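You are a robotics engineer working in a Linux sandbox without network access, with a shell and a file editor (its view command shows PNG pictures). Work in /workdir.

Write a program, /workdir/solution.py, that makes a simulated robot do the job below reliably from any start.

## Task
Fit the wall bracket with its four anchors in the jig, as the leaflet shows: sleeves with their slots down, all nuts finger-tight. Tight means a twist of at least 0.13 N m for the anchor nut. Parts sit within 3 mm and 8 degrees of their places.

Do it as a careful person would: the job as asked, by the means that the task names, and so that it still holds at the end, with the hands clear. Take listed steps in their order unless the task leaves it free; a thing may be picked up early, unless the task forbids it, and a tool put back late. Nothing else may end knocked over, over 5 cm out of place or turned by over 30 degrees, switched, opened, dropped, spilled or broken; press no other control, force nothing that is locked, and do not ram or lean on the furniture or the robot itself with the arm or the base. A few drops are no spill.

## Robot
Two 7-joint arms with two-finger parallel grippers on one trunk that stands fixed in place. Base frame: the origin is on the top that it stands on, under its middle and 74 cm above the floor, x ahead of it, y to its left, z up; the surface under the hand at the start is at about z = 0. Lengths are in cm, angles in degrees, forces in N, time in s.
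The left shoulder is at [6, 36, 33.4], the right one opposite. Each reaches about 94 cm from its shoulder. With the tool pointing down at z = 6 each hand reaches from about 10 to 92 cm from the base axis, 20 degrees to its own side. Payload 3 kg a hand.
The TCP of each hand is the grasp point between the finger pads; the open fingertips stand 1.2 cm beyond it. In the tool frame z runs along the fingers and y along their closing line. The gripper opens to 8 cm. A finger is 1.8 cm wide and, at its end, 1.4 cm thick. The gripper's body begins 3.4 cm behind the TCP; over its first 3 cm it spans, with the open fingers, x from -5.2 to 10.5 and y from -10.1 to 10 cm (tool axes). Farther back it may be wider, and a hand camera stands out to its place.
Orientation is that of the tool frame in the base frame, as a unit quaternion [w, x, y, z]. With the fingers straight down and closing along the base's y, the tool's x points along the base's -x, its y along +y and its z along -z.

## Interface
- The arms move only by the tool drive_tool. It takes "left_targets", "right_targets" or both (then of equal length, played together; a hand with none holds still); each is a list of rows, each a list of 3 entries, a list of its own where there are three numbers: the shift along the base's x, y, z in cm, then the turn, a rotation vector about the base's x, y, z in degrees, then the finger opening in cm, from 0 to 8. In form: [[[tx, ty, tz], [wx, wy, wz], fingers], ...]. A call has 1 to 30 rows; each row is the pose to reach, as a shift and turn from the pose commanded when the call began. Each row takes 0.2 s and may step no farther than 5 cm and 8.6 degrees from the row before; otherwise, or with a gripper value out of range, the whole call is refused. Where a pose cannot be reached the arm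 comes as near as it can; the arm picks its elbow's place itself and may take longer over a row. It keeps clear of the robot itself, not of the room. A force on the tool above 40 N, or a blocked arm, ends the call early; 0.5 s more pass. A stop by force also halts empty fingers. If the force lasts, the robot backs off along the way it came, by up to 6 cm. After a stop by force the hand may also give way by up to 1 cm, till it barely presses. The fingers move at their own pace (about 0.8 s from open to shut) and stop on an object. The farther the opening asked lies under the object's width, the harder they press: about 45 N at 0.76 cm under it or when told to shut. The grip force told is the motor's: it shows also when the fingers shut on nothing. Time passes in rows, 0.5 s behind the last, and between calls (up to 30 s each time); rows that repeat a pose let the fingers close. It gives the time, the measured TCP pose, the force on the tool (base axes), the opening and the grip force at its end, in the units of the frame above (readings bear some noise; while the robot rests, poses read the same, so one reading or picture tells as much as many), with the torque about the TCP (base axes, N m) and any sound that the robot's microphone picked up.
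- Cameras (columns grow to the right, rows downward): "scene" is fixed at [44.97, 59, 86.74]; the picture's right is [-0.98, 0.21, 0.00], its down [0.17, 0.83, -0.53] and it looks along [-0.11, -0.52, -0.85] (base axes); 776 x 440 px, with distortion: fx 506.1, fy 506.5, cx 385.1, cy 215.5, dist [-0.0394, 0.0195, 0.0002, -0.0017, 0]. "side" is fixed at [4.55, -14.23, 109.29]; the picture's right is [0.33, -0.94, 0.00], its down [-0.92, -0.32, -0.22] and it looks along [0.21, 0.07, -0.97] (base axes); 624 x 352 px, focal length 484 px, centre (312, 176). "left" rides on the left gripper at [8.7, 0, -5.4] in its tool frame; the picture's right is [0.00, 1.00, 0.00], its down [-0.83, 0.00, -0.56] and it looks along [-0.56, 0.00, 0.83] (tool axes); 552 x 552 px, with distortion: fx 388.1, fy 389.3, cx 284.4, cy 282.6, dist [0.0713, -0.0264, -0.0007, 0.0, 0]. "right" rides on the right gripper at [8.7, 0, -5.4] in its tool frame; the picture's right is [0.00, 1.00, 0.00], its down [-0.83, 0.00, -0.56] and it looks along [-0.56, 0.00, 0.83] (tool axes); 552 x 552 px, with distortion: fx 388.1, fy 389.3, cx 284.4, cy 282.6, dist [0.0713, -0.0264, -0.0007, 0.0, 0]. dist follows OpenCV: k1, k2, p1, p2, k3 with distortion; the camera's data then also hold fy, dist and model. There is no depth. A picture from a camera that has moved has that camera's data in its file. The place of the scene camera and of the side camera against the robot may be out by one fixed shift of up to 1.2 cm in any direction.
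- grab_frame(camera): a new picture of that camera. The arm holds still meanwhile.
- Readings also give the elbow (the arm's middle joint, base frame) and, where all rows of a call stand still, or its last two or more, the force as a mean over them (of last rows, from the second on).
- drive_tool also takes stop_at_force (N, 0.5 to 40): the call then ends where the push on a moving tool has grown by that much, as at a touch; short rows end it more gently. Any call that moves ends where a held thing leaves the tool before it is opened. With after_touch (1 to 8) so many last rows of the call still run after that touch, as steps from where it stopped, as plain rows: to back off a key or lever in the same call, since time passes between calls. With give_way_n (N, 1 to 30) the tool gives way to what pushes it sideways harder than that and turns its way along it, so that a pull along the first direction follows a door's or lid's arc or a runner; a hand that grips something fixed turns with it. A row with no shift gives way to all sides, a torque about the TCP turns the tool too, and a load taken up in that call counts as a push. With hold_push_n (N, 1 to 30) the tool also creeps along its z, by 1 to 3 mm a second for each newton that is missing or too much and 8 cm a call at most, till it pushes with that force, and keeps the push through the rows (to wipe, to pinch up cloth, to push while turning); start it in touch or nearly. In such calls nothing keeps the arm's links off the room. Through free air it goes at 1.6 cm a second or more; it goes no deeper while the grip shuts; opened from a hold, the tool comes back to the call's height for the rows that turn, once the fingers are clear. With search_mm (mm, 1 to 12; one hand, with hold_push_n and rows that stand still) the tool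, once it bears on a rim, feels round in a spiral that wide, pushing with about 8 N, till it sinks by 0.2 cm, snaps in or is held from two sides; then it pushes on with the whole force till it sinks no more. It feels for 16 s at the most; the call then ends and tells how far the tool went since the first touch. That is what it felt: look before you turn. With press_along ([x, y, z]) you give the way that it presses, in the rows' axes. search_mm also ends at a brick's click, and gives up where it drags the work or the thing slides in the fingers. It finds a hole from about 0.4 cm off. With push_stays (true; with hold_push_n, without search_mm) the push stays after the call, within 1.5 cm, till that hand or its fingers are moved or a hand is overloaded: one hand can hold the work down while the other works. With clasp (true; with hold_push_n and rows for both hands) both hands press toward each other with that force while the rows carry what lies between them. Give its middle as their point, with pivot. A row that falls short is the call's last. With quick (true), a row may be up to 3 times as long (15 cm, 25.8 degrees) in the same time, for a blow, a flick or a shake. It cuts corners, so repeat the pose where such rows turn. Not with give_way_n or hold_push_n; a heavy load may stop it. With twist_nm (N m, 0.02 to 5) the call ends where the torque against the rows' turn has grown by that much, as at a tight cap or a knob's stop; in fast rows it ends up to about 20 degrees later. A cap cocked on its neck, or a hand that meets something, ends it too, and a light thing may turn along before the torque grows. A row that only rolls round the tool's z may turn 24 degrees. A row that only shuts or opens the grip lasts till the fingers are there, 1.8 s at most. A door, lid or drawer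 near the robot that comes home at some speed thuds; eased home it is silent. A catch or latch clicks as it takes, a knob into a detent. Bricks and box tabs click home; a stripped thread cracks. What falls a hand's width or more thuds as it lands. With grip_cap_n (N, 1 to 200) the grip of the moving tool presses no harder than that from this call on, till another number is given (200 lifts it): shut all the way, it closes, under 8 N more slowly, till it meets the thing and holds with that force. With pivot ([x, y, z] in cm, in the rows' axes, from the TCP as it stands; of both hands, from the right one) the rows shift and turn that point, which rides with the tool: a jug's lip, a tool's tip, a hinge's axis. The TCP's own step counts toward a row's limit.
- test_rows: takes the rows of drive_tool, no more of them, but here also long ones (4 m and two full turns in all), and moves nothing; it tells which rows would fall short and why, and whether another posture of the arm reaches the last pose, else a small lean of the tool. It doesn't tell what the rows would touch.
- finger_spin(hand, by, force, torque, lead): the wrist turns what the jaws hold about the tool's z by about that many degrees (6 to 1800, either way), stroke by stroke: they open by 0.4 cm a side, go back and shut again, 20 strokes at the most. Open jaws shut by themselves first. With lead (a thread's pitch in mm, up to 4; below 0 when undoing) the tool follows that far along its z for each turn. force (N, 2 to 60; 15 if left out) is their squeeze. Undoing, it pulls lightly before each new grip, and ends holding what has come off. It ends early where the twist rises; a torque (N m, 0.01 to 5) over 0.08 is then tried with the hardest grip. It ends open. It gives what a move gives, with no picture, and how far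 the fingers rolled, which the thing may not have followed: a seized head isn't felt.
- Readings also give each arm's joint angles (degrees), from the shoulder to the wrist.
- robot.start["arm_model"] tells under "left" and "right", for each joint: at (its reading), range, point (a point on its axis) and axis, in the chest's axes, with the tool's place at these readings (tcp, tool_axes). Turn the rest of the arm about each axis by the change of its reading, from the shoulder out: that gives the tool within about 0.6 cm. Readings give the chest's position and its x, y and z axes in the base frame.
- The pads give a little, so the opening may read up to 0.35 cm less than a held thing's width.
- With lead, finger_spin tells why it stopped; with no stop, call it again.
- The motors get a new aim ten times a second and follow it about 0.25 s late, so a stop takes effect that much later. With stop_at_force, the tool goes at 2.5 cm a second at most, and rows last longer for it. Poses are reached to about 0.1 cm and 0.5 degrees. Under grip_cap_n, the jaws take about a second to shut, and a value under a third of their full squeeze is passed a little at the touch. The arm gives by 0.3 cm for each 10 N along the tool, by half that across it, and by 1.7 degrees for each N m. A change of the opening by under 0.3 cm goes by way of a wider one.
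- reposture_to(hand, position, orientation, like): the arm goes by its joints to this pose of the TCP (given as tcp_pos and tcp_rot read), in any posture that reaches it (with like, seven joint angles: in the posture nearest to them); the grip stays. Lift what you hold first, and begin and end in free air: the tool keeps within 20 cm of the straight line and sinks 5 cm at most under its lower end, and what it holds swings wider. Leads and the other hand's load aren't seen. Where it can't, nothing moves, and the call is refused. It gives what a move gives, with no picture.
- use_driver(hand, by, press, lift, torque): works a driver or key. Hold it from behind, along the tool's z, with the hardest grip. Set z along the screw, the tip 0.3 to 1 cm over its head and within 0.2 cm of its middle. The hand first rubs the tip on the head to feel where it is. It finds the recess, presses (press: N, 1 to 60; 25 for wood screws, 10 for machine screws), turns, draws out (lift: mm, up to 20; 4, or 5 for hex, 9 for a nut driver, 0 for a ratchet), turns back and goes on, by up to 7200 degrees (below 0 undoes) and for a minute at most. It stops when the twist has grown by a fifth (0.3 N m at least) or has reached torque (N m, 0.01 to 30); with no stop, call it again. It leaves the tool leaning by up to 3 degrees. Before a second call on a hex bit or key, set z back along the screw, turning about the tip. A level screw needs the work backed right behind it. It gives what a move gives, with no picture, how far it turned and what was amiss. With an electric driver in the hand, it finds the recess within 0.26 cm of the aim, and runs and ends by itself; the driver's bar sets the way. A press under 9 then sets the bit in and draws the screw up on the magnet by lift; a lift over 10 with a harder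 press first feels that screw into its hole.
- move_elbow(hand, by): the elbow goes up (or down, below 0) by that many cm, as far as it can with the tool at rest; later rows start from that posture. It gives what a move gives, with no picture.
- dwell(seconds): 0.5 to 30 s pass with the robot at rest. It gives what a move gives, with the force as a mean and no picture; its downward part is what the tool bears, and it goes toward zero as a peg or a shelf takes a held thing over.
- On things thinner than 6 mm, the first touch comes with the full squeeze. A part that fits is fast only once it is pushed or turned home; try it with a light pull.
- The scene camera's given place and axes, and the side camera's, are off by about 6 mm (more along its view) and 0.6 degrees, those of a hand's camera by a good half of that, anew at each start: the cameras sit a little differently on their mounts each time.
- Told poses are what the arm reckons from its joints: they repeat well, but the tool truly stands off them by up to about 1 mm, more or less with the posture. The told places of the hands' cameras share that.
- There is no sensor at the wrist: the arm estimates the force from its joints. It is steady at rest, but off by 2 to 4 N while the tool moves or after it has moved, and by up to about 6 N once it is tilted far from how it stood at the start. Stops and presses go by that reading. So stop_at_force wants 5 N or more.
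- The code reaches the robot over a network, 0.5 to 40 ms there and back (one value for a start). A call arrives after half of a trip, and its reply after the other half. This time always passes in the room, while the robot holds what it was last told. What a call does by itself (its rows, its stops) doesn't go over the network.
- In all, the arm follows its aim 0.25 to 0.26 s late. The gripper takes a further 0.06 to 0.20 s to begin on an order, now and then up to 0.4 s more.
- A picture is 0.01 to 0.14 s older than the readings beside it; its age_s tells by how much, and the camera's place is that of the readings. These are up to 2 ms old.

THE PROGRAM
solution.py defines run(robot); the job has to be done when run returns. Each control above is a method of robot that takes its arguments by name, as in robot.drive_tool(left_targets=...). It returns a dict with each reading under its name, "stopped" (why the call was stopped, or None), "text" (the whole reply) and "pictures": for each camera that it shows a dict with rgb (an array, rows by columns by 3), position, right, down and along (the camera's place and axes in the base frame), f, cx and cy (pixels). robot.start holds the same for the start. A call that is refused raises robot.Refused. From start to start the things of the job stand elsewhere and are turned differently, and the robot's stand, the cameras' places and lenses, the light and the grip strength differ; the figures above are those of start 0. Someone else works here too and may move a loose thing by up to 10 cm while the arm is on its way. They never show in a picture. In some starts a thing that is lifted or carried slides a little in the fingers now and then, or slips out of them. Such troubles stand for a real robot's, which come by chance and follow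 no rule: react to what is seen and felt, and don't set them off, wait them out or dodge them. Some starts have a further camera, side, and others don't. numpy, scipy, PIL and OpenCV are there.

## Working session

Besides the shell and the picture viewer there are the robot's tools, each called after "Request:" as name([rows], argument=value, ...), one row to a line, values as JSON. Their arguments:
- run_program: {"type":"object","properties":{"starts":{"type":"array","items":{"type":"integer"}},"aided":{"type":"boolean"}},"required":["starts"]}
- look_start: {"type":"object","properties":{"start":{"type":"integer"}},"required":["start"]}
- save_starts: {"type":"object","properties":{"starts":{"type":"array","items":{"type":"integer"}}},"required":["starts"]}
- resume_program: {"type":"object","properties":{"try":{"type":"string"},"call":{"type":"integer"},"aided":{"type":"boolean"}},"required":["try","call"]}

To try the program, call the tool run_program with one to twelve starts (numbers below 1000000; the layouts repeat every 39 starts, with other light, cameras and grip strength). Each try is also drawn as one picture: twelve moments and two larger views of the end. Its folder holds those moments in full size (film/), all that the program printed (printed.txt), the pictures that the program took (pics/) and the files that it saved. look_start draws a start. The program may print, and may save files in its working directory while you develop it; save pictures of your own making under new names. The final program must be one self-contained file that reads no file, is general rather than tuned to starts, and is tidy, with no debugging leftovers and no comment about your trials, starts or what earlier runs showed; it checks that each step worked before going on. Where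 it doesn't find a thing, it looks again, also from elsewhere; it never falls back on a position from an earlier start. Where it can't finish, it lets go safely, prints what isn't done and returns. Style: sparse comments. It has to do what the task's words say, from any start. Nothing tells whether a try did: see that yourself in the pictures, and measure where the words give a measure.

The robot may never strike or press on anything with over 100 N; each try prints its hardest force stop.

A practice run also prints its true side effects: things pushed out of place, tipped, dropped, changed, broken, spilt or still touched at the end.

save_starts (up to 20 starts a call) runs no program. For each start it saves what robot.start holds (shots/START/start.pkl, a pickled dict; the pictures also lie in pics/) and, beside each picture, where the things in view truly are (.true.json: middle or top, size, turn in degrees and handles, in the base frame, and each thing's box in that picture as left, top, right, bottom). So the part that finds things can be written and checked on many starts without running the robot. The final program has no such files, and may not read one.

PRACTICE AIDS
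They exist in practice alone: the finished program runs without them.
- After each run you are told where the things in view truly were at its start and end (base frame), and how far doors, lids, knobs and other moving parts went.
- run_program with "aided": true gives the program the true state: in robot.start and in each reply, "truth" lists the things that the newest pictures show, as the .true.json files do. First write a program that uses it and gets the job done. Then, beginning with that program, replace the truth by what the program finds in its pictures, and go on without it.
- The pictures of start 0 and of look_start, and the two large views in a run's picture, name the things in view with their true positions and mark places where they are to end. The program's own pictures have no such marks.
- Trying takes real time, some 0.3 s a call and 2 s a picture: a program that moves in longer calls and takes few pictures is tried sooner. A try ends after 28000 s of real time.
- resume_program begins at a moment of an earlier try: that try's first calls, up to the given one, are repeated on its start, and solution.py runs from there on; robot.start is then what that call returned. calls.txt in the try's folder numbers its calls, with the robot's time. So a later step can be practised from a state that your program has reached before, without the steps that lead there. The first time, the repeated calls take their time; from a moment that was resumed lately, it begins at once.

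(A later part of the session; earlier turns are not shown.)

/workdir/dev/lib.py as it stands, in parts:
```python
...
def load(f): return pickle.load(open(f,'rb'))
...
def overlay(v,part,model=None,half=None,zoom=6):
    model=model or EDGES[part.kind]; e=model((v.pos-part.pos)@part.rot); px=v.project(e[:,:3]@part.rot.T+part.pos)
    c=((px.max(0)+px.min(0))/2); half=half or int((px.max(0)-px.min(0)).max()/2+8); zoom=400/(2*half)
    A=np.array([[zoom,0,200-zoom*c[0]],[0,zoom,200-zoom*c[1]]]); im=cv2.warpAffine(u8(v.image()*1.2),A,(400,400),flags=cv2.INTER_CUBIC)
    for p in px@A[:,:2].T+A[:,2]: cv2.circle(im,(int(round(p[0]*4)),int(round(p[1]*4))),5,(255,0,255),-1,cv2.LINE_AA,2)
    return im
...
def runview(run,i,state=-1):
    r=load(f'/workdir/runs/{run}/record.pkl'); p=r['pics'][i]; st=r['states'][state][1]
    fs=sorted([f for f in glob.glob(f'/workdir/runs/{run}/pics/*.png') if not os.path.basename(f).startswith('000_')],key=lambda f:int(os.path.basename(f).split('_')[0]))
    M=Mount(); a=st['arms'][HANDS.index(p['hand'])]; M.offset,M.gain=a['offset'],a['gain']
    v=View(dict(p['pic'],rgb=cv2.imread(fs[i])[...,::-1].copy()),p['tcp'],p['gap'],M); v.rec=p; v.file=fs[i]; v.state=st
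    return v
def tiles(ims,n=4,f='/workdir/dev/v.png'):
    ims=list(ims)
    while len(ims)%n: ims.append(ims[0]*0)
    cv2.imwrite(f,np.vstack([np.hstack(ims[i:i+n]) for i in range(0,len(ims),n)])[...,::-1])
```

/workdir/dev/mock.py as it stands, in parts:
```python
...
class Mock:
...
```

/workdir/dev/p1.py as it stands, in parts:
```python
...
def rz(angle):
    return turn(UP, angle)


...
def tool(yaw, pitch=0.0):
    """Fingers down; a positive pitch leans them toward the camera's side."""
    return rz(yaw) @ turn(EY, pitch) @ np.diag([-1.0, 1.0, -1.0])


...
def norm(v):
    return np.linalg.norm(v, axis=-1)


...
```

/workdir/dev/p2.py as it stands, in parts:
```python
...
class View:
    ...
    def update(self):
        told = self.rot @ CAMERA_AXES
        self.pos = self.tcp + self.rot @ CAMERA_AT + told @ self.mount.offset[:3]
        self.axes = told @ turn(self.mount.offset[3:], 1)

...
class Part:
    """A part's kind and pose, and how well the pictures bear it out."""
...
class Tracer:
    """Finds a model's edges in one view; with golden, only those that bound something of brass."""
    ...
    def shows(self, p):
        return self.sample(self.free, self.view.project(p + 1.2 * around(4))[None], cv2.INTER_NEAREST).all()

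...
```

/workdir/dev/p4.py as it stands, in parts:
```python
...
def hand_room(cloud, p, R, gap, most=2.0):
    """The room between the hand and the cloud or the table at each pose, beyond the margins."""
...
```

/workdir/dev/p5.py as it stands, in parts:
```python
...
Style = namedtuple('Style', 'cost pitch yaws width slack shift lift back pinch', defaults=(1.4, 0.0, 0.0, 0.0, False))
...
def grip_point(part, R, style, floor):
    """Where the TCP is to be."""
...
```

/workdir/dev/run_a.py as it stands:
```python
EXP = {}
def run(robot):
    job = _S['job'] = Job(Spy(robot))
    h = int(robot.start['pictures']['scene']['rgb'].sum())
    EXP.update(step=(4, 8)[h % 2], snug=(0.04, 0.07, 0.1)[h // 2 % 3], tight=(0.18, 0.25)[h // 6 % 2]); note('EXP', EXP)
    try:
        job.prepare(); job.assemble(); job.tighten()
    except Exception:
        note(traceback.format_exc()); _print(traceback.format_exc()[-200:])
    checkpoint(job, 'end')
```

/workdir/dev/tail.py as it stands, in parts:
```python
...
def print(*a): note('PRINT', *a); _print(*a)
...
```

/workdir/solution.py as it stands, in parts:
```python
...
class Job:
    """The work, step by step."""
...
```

View /tmp/w.png

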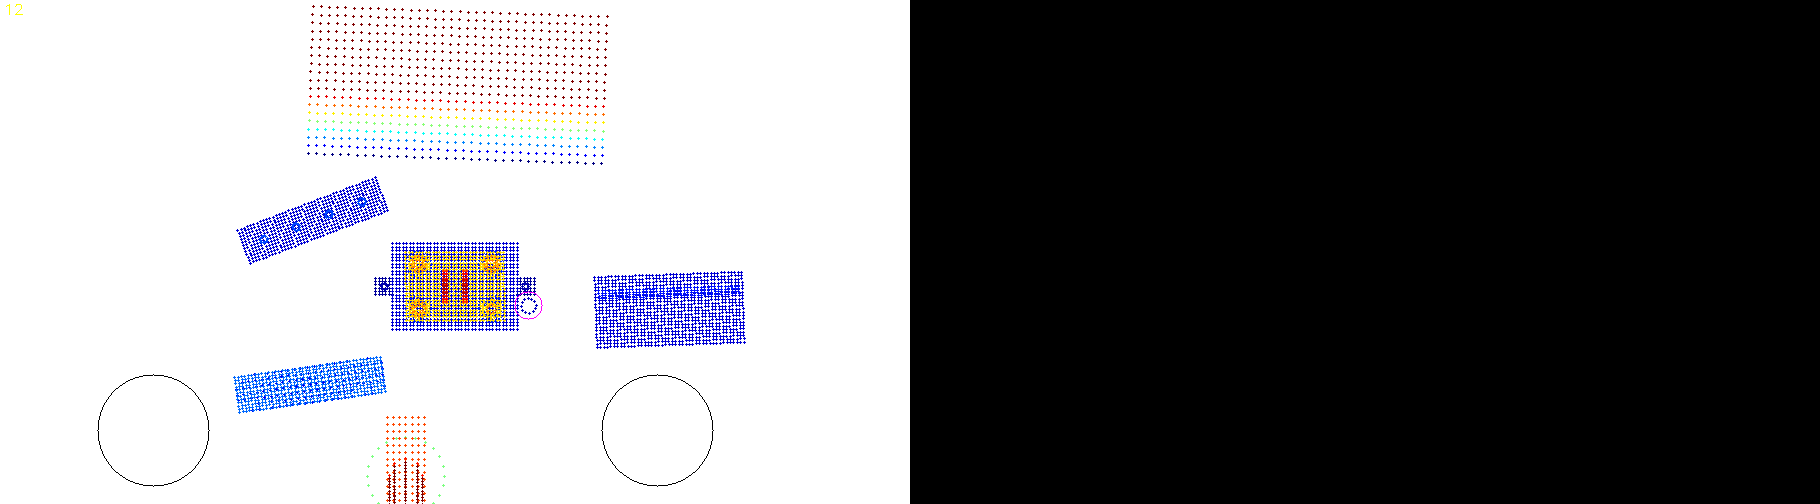

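```bash
cd /workdir/dev; python3 - <<'E'
from mock import *
m=Mock(); job=Job(m); d=load('sites.pkl')[12]; site=job.site
site.jig,site.leaflet=d['jig'],d['leaflet']; site.boards.update(d['boards']); part=[Part(*p) for p in d['loose'] if p[0]=='nut' and abs(p[1][0]-24.3)<1][0]
cloud=site.cloud(parts=[]); print(site.jig,(part.pos-site.jig[:3])@rz(site.jig[3]),part.yaw)
for pitch in (0,20,-20,40):
 for lift in (0,.3,.45):
  out=[]
  for shift in (0,-.55,.55,-.85,.85):
    st=Style(0,pitch,[],1.86,shift=shift,lift=lift); Y=np.arange(0,360,10.); R=np.array([tool(part.yaw+y,pitch) for y in Y]); p=np.array([grip_point(part,r,st,0) for r in R])
    room=np.minimum(hand_room(cloud,p,R,2.5),hand_room(cloud,p,R,1.86)); out.append('%.2f@%d'%(room.max(),Y[room.argmax()]))
  print(pitch,lift,out)
V=[runview('014_start207',i,0) for i,p in enumerate(load('../runs/014_start207/record.pkl')['pics']) if p['call']<72]
V=sorted([v for v in V if Tracer(v).shows(part.pos)],key=lambda v:norm(v.pos-part.pos))[:3]
tiles([overlay(v,part,half=70) for v in V],3)
E
```

```text
[27.06 -7.   -0.01  0.01] [ -2.77 -10.56  -0.07] 5.516381965617759
0 0 ['-0.12@0', '-0.12@0', '-0.12@0', '0.11@230', '0.11@50']
0 0.3 ['-0.12@0', '-0.07@240', '-0.07@60', '0.11@230', '0.11@50']
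0 0.45 ['-0.12@0', '0.08@240', '0.08@60', '0.12@230', '0.12@50']
20 0 ['-0.12@0', '-0.01@240', '-0.11@50', '0.09@240', '0.12@50']
20 0.3 ['-0.04@70', '0.17@250', '-0.01@50', '0.27@250', '0.21@60']
20 0.45 ['0.05@70', '0.26@250', '0.08@60', '0.41@250', '0.27@60']
-20 0 ['-0.12@0', '-0.12@0', '-0.01@60', '-0.12@0', '-0.01@70']
-20 0.3 ['-0.04@250', '-0.06@240', '0.08@70', '-0.01@260', '0.08@60']
-20 0.45 ['0.05@250', '0.08@250', '0.23@70', '0.13@260', '0.23@70']
40 0 ['-0.12@0', '-0.06@240', '-0.12@0', '0.10@240', '-0.12@0']
40 0.3 ['-0.02@70', '0.13@240', '-0.06@80', '0.28@250', '-0.03@90']
40 0.45 ['0.08@250', '0.21@240', '-0.12@120', '0.40@250', '-0.10@130']
```

View /workdir/dev/v.png

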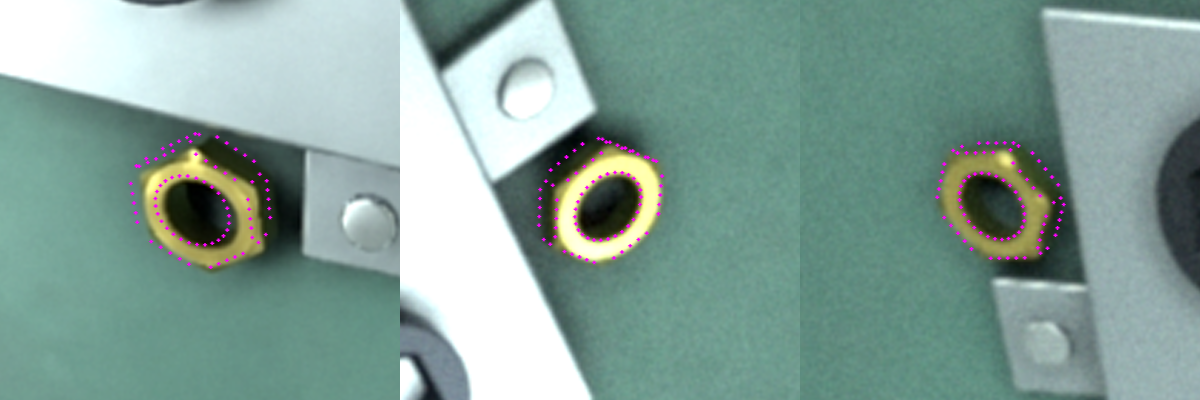

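```bash
cd /workdir/dev && wc -l p?.py tail.py run_a.py mock.py && cat p1.py p4.py
```

```text
    99 p1.py
   432 p2.py
   292 p3.py
   299 p4.py
   300 p5.py
   540 p6.py
    49 tail.py
    10 run_a.py
    56 mock.py
  2077 total
"""Fits the wall bracket with its four anchors in the jig. Lengths in cm, angles in degrees."""
import itertools
from collections import namedtuple

import cv2
import numpy as np
from scipy.ndimage import map_coordinates, maximum_filter
from scipy.spatial import cKDTree
from scipy.spatial.transform import Rotation

HANDS = ('left', 'right')
EX, EY, UP = np.eye(3)


class Trouble(Exception):
    """A step did not work out."""


class Unreached(Trouble):
    """The arm fell short of a pose."""


def turn(axis, angle):
    return cv2.Rodrigues(np.radians(np.multiply(axis, angle, dtype=float)))[0]


def rz(angle):
    return turn(UP, angle)


def rotvec(R):
    return Rotation.from_matrix(R).as_rotvec(degrees=True)


def tool(yaw, pitch=0.0):
    """Fingers down; a positive pitch leans them toward the camera's side."""
    return rz(yaw) @ turn(EY, pitch) @ np.diag([-1.0, 1.0, -1.0])


def wrap(angle, period=360.0):
    return (angle + period / 2) % period - period / 2


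def heading(v):
    return np.degrees(np.arctan2(v[..., 1], v[..., 0]))


def norm(v):
    return np.linalg.norm(v, axis=-1)


def unit(v):
    return v / np.maximum(norm(v), 1e-9)[..., None]


def at_height(p, z):
    return np.array([p[0], p[1], z], float)


class Kinematics:
    """One arm's forward and inverse kinematics, for many postures at once."""

    def __init__(self, model, origin, axes):
        self.at = np.array(model['at'], float)
        self.low, self.high = np.array(model['range'], float).T
        self.points = np.array(model['point']) @ axes + origin
        self.axes = unit(np.array(model['axis']) @ axes)
        self.tcp = np.array(model['tcp']) @ axes + origin
        self.rot = Rotation.from_matrix((np.array(model['tool_axes']) @ axes).T).as_matrix()
        self.skew = np.array([np.cross(np.eye(3), a) for a in self.axes])
        self.base = self.points[0]

    def forward(self, q):
        """Tool position and rotation, and each joint's point and axis."""
        d = np.radians(np.atleast_2d(q) - self.at)
        R, t = np.tile(np.eye(3), (len(d), 1, 1)), np.zeros((len(d), 3))
        points, axes = [], []
        for j, K in enumerate(self.skew):
            points.append(R @ self.points[j] + t)
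            axes.append(R @ self.axes[j])
            R = R @ (np.eye(3) + np.sin(d[:, j, None, None]) * K + (1 - np.cos(d[:, j, None, None])) * (K @ K))
            t = points[-1] - R @ self.points[j]
        return R @ self.tcp + t, R @ self.rot, np.stack(points, 1), np.stack(axes, 1)

    def solve(self, p, R, seed, rounds=14, margin=3.0):
        """Postures near the seeds that reach the poses, and whether they do."""
        q = np.array(np.broadcast_to(seed, (len(p), 7)), float)
        low, high = self.low + margin, self.high - margin
        free = np.ones(q.shape)
        for k in range(rounds + 1):
            pos, rot, points, axes = self.forward(q)
            miss = np.c_[(p - pos) / 25, np.radians(rotvec(R @ rot.transpose(0, 2, 1)))]
            if k == rounds or norm(miss).max() < 2e-4:
                return q, norm(miss) < 4e-3
            J = np.concatenate([np.cross(axes, pos[:, None] - points) / 25, axes], 2) * free[..., None]
            step = np.degrees(J @ np.linalg.solve(J.transpose(0, 2, 1) @ J + 1e-3 * np.eye(6), miss[..., None]))[..., 0]
            q += step * np.minimum(1, 35 / np.abs(step).max(1, keepdims=True).clip(1e-9))
            free = np.where((q < low) | (q > high), 0.05, 1.0)
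            q = q.clip(low, high)


def box_points(half, heights, middle=(0, 0), spacing=0.5):
    x, y = (c + np.linspace(-h, h, int(2 * h / spacing) + 2) for c, h in zip(middle, half))
    return np.array(list(itertools.product(x, y, heights)))


def pipe_points(radius, heights, middle=(0, 0), n=12):
    return np.vstack([radius * around(n) + at_height(middle, z) for z in heights])


def placed(points, place):
    return points @ rz(place[3]).T + at_height(place, 0)


SOLIDS = {
    'bolt': np.vstack([pipe_points(1.08, (0, 0.8)), pipe_points(0.6, np.linspace(1.4, 9.4, 13), n=8)]),
    'sleeve': pipe_points(0.8, np.linspace(0, 6, 10)),
    'bracket': np.vstack([box_points(PLATE_HALF, [0, PLATE_TOP])]
                         + [box_points((np.sqrt(2.3 ** 2 - max(z - 2.3, 0) ** 2) + 0.01, 0.22), [z], (0, y))
                            for y in (-1.43, 1.43) for z in (1.2, 2.3, 3.0, 3.6, 4.1, 4.45, 4.59)]),
    'washer': pipe_points(1.3, (0, 0.25), n=16),
    'nut': pipe_points(1.05, (0, 0.5, 1))}
JIG_POINTS = np.vstack([box_points(JIG_HALF, [DECK])] + [box_points((1.2, 1.2), [0.4], (0, y)) for y in (-10.1, 10.1)]
                       + [pipe_points(0.45, [0.7], (0, y)) for y in (-10.1, 10.1)]
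                       + [pipe_points(r, [SOCKET_TOP], c, 20) for c in CORNERS for r in (1.3, SOCKET_RADIUS)])
MAST_POINTS = np.vstack([pipe_points(5.5, (1, 3, 5, 7), n=24), box_points((9.8, 2.7), (8, 11.3), (-1.5, 0), 1.0)]
                        + [pipe_points(2.3, [z], (2.9 - 0.23 * z, 0), 8) for z in range(12, 80, 2)])


def solid(part):
    return SOLIDS[part.kind] @ part.rot.T + part.pos


def board_points(name, place):
    half, top = BOARDS[name]
    extra = {'rack': [box_points(half, [top / 2], spacing=1.0)], 'pegs': [pipe_points(0.5, [2.8], p) for p in STATIONS],
             'washers': [box_points((0.55, 10), [RAIL], (2.5, 0))]}
    return placed(np.vstack([box_points(half, [top])] + extra[name]), place)


def leaflet_points(place):
    points = box_points(LEAFLET_HALF, [0], spacing=1.2)
    points[:, 2] = np.minimum((points[:, 0] + LEAFLET_HALF[0]) * np.tan(np.radians(LEAFLET_SLOPE)), 25.5)
    sides = points[np.abs(points[:, 1]) > LEAFLET_HALF[1] - 0.1]
    return placed(np.vstack([points] + [sides * [1, 1, k] for k in np.arange(0, 1, 0.1)]), place)


def hand_boxes(gap):
    """The hand's half on its +y side: low corner, high corner and the margin to keep. The fingers come first."""
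    g = gap / 2
    return [((-0.9, g, -0.6), (0.9, g + 1.4, 1.2), 0.12), ((-1.0, g + 0.1, -2.0), (1.0, g + 2.05, -0.6), 0.15),
            ((-1.05, g + 0.3, -3.4), (1.05, g + 2.7, -2.0), 0.2), ((-3.2, 0, -10.5), (3.2, 10.1, -3.4), 0.4),
            ((-5.2, 0, -8.3), (-3.0, 1.8, -4.5), 0.35), ((3.0, 0, -9.0), (7.0, 1.0, -4.6), 0.4),
            ((6.9, 0, -7.2), (10.5, 1.5, -3.6), 0.4), ((-4.8, 0, -21.0), (4.8, 4.8, -10.5), 0.8),
            ((-4.0, 0, -16.0), (4.0, 8.8, -11.0), 0.8)]


def hand_corners(gap, first=0):
    corners = np.array([c for low, high, _ in hand_boxes(gap)[first:] for c in itertools.product(*zip(low, high))])
    return np.vstack([corners, corners * [1, -1, 1]])


def lowest(R, gap, held=None):
    """How far the hand and its load reach below the TCP."""
    points = hand_corners(gap) if held is None else np.vstack([hand_corners(gap), solid(held)])
    return -(R[..., 2, :] @ points.T).min(-1)


def hand_room(cloud, p, R, gap, most=2.0):
    """The room between the hand and the cloud or the table at each pose, beyond the margins."""
    room = np.minimum((p[:, 2:] + R[:, 2] @ hand_corners(gap, 3).T).min(1) - 0.35, most)
    floor = (p[:, 2] - lowest(R, gap)).min() - most
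    cloud = cloud[(cloud[:, 2] > floor) & ((cloud > p.min(0) - 24) & (cloud < p.max(0) + 24)).all(1)].astype(np.float32)
    for k in np.nonzero(room > 0)[0]:
        local = (cloud - p[k].astype(np.float32)) @ R[k].astype(np.float32)
        local[:, 1] = np.abs(local[:, 1])
        local = local[(local[:, 2] < 1.2 + most) & (np.abs(local[:, :2]) < 10.5 + most).all(1)]
        for low, high, margin in hand_boxes(gap) if len(local) else ():
            outside = np.maximum(np.maximum(np.float32(low) - local, local - np.float32(high)), 0)
            room[k] = min(room[k], np.sqrt(np.einsum('ij,ij->i', outside, outside).min()) - margin)
            if room[k] < 0:
                break
    return room


# Points in the hand, and how far the robot keeps each from the axis of an arm's base.
GUARDS = np.array([[0, y, -2.44, 12.83] for y in (-6.1, -3, 0, 3, 6.1)] + [[0, y, -4.3, 14.17] for y in (-2, 2)]
                  + [[0, 0, z, 17.25] for z in (-12, -16)] + [[9.3, 0, -5.4, 9.76]])
TRUNK = np.array([0.6, 0, 5.1])


def steps(start, end, slow):
    """Points on a way down, close together around the heights where a touch is likely."""
    heights = [start[2]]
    while heights[-1] > end[2]:
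        room = min(abs(heights[-1] - z + 0.1) for z in slow)
        heights.append(max(heights[-1] - np.clip(room - 0.45, 0.14, 0.45), end[2]))
    return [end + (start - end) * (z - end[2]) / (start[2] - end[2]) for z in heights[1:]] or [end]


class Arm:
    """One arm: what it can reach, and how it is moved."""

    def __init__(self, robot, hand, readings):
        self.robot, self.hand, self.readings = robot, hand, readings
        self.side = 1 if hand == 'left' else -1
        self.kin = Kinematics(readings['arm_model'][hand], np.array(readings['chest position']), np.array(readings['chest axes']))
        self.base = self.kin.base + [0.44, 0, 0]
        self.opening = min(8.0, self.read('finger_gap'))
        self.mount, self.other, self.jig, self.held, self.width = Mount(), None, None, None, 0.0
        self.parked = False

    def read(self, name):
        return self.readings[f'{self.hand}_{name}']

    def pose(self):
        return np.array(self.read('tcp_pos'), float), Rotation.from_quat(np.roll(self.read('tcp_rot'), -1)).as_matrix()

    def joints(self):
        return np.array(self.read('joint angles'), float)

    def seeds(self, p, R):
        bearing, q = heading(p - self.kin.base), np.tile([0.0, 0, 0, 130, 0, 55, 0], (len(p), 1))
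        middle = (self.kin.low[6] + self.kin.high[6]) / 2
        q[:, 0] = bearing * self.kin.axes[0, 2]
        q[:, 6] = middle + wrap(self.roll_sense() * (heading(R[:, :, 1]) - 90 - bearing) - middle)
        return q

    def is_at(self, p, R):
        here, turned = self.pose()
        return norm(here - p) < 0.8 and norm(rotvec(R @ turned.T)) < 4

    def nominal(self):
        """The posture for the tool's pose that has the elbow up."""
        p, R = (value[None] for value in self.pose())
        seed = self.seeds(p, R)
        seed[0, 6] = self.joints()[6] + wrap(seed[0, 6] - self.joints()[6])
        q, solved = self.kin.solve(p, R, seed, 24)
        return q[0] if solved[0] and abs(q[0, 2]) < 70 else self.joints()

    def roll_sense(self):
        """How the last joint's reading follows the yaw of a hand that points down."""
        return -np.sign(self.kin.axes[6] @ self.kin.rot[:, 2])

    def roll_left(self, q, way):
        """How far the last joint can still turn the hand's yaw up (way 1) or down (way -1)."""
        return self.kin.high[6] - q[..., 6] if way * self.roll_sense() > 0 else q[..., 6] - self.kin.low[6]

    def links(self, q):
        """Points along the arm from the shoulder to the hand."""
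        tcp, rot, points, _ = self.kin.forward(q)
        chain = [points[:, 1], points[:, 3], points[:, 4], tcp - 21 * rot[:, :, 2], tcp - 7 * rot[:, :, 2]]
        return np.stack([a + (b - a) * k / n for a, b, n in zip(chain, chain[1:], (4, 7, 2, 3)) for k in range(1, n + 1)], 1)

    def body_room(self, p, R):
        """The room between the hand and the robot's bases and trunk."""
        points = p[:, None] + GUARDS[:, :3] @ R.transpose(0, 2, 1)
        waist, above = 0.176 * np.clip(points[..., 2] - 10.7, 0, 10), np.clip(points[..., 2] - 42, 0, 99)
        rooms = [norm(points[..., :2] - arm.base[:2]) + above + waist * ((arm is self) | (GUARDS[:, 2] < -10)) for arm in (self, self.other)]
        rooms.append(norm(np.maximum(points - TRUNK, [-99, -99, 0])) + 4.4)
        return (np.min(rooms, 0) - GUARDS[:, 3]).min(1) - 0.3

    def link_room(self, q, cloud):
        """The room around the arm's links, with the other arm parked."""
        links, tall = self.links(q), cloud[cloud[:, 2] > 5]
        room = np.minimum(cKDTree(tall).query(links[:, :-3])[0].min(1), links[:, :-3, 2].min(1)) - 7.5
        return np.minimum(room, cKDTree(self.other.links(self.other.tucked())[0]).query(links)[0].min(1) - 14)

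    def rest(self):
        """A folded posture over the arm's own end of the table."""
        bearing = 50 * self.side
        p, R = at_height(self.kin.base + 35 * rz(bearing) @ EX, 42)[None], tool(bearing)[None]
        return self.kin.solve(p, R, self.seeds(p, R))[0][0]

    def tucked(self):
        """The posture in which the arm is turned to the back, out of the other's way."""
        return np.array([150 * self.side * self.kin.axes[0, 2], -12, 0, 128, 0, 64, 0])

    def hub(self, q, most=45):
        """A posture high over the open table, on the side that q is turned to."""
        bearing = heading(self.kin.forward(q)[0][0] - self.kin.base)
        return np.r_[np.clip(bearing, -most, most) * self.kin.axes[0, 2], self.rest()[1:6], q[6]]

    def rate(self, p, R, gap, cloud, seed=None):
        """Postures for tool poses, and a cost that is infinite where they can't be taken."""
        q, cost = np.zeros((len(p), 7)), np.full(len(p), np.inf)
        body = self.body_room(p, R)
        k = np.nonzero((body > 0) & (norm(p - self.kin.base) < 100))[0]
        if len(k):
            q[k], solved = self.kin.solve(p[k], R[k], self.seeds(p[k], R[k]) if seed is None else seed, 24)
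            rolls = np.minimum(self.roll_left(q[k], 1), self.roll_left(q[k], -1))
            k = k[solved & (np.abs(q[k, 2]) < np.interp(q[k, 3], (160, 170), (60, 20))) & (np.abs(q[k, 4]) < 115) & (q[k, 3] > 22) & (rolls > 12)]
        if len(k):
            room = np.minimum(hand_room(cloud, p[k], R[k], gap), self.link_room(q[k], cloud))
            slack = np.minimum(q[k] - self.kin.low, self.kin.high - q[k]).min(1)
            strain = np.clip(1 - slack / 15, 0, 1) + np.clip(1 - body[k] / 1.5, 0, 1) + np.clip(1.3 - q[k, 3] / 60, 0, 1)
            strain += np.clip(np.abs(q[k, 2]) / 20 - 1, 0, 2)
            cost[k] = np.where(room > 0, 2 * np.clip(1 - room / 1.2, 0, 1) ** 2 + strain, np.inf)
        return q, cost

    def call(self, name, **arguments):
        reply = getattr(self.robot, name)(**arguments)
        self.readings.update({key: value for key, value in reply.items() if key.startswith(HANDS)})
        note('  call', self.hand, name, reply.get('clock'), self.pose()[0], self.read('finger_gap'), self.read('ft_force'), self.joints(), remarks(reply))
        if self.held is not None and self.read('finger_gap') < self.width - 0.45:
            kind, self.held = self.held.kind, None
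            raise Trouble(f'a {kind} slipped out of the fingers')
        return reply

    def drive(self, rows, **options):
        rows = [[[float(v) for v in shift], [float(v) for v in turned], float(self.opening)] for shift, turned in rows]
        return self.call('drive_tool', **{self.hand + '_targets': rows}, **options)

    def rows(self, poses, step):
        """Rows from where the tool is, each with the number of the pose that it leads to."""
        here, turned = self.pose()
        p0, R0, out = here, turned, []
        for index, (p, R) in enumerate(poses):
            w = rotvec(R @ R0.T)
            n = max(1, int(np.ceil(max(norm(p - p0) / step, norm(w) / 8.0))))
            out += [((p0 + (p - p0) * k / n - here, rotvec(turn(w, k / n) @ R0 @ turned.T)), index + (k == n)) for k in range(1, n + 1)]
            p0, R0 = p, R
        return out

    def follow(self, poses, step=4.5, rest=0, **options):
        """Drives through the poses; tells whether it got to the end without a stop."""
        for _ in range(8):
            rows = self.rows(poses, step)
            batch = [row for row, _ in rows[:21]]
            reply = self.drive(batch + batch[-1:] * rest * (len(rows) <= 21), **options)
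            if reply['stopped'] and not options:
                raise Trouble('the arm met something')
            if reply['stopped']:
                return False
            if len(rows) <= 21:
                break
            poses = poses[rows[20][1]:]
        if not self.is_at(*poses[-1]):
            raise Unreached('a pose was out of reach')
        return True

    def move(self, p, R=None, **how):
        return self.follow([(np.array(p, float), self.pose()[1] if R is None else R)], **how)

    def settle(self, p, R, point=np.zeros(3)):
        """Brings a point of the tool closely to where it is at the pose p, R."""
        self.move(p, R, rest=1)
        for _ in range(3):
            here, turned = self.pose()
            miss = p + R @ point - here - turned @ point
            if norm(miss[:2]) < 0.035 and norm(rotvec(R @ turned.T)) < 0.6:
                break
            self.move(p, R, rest=1) if norm(rotvec(R @ turned.T)) > 0.6 else self.move(here + miss, rest=1)

    def descend(self, z, step=0.15, force=7.0):
        """Goes straight down to the height z unless it touches something first."""
        p, R = self.pose()
        return p[2] <= z or self.move(at_height(p, z), R, step=step, stop_at_force=force)

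    def roll(self, angle, axis, shift, step=24.0, **options):
        """Turns the tool about an upright axis while it shifts; gives the angle turned and whether it was stopped."""
        (p, R), before = self.pose(), self.joints()[6]
        shares = np.linspace(0, 1, int(np.ceil(abs(angle) / step)) + 1)[1:]
        rows = [((rz(angle * k) - np.eye(3)) @ (p - axis) + shift * k, angle * k * UP) for k in shares]
        stopped = self.drive(rows + rows[-1:], quick=True, **options)['stopped']
        rough = (self.joints()[6] - before) * self.roll_sense()
        return rough + wrap(heading(self.pose()[1][:, 1]) - heading(R[:, 1]) - rough), bool(stopped)

    def fingers(self, opening):
        self.opening = float(np.clip(opening, 0, 8))
        self.drive([(np.zeros(3), np.zeros(3))])
        return self.read('finger_gap')

    def let_go(self, opening):
        self.held = None
        self.fingers(opening)

    def can_follow(self, poses):
        p0, R0 = self.pose()
        rows = [[list(map(float, p - p0)), list(map(float, rotvec(R @ R0.T))), self.opening] for p, R in poses]
        text = self.robot.test_rows(**{self.hand + '_targets': rows})['text']
        note('  test', text)
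        return 'fall short' not in text

    def reposture(self, q, p=None, R=None):
        """Goes by the joints; tells whether the robot found a way."""
        if p is None:
            p, R = (value[0] for value in self.kin.forward(q)[:2])
        try:
            reply = self.call('reposture_to', hand=self.hand, position=list(map(float, p)), like=list(map(float, q)),
                              orientation=list(map(float, np.roll(Rotation.from_matrix(R).as_quat(), 1))))
        except self.robot.Refused:
            return False
        return not reply['stopped']

    def look(self):
        picture = self.call('grab_frame', camera=self.hand)['pictures'][self.hand]
        return View(picture, self.pose()[0], self.read('finger_gap'), self.mount)
```

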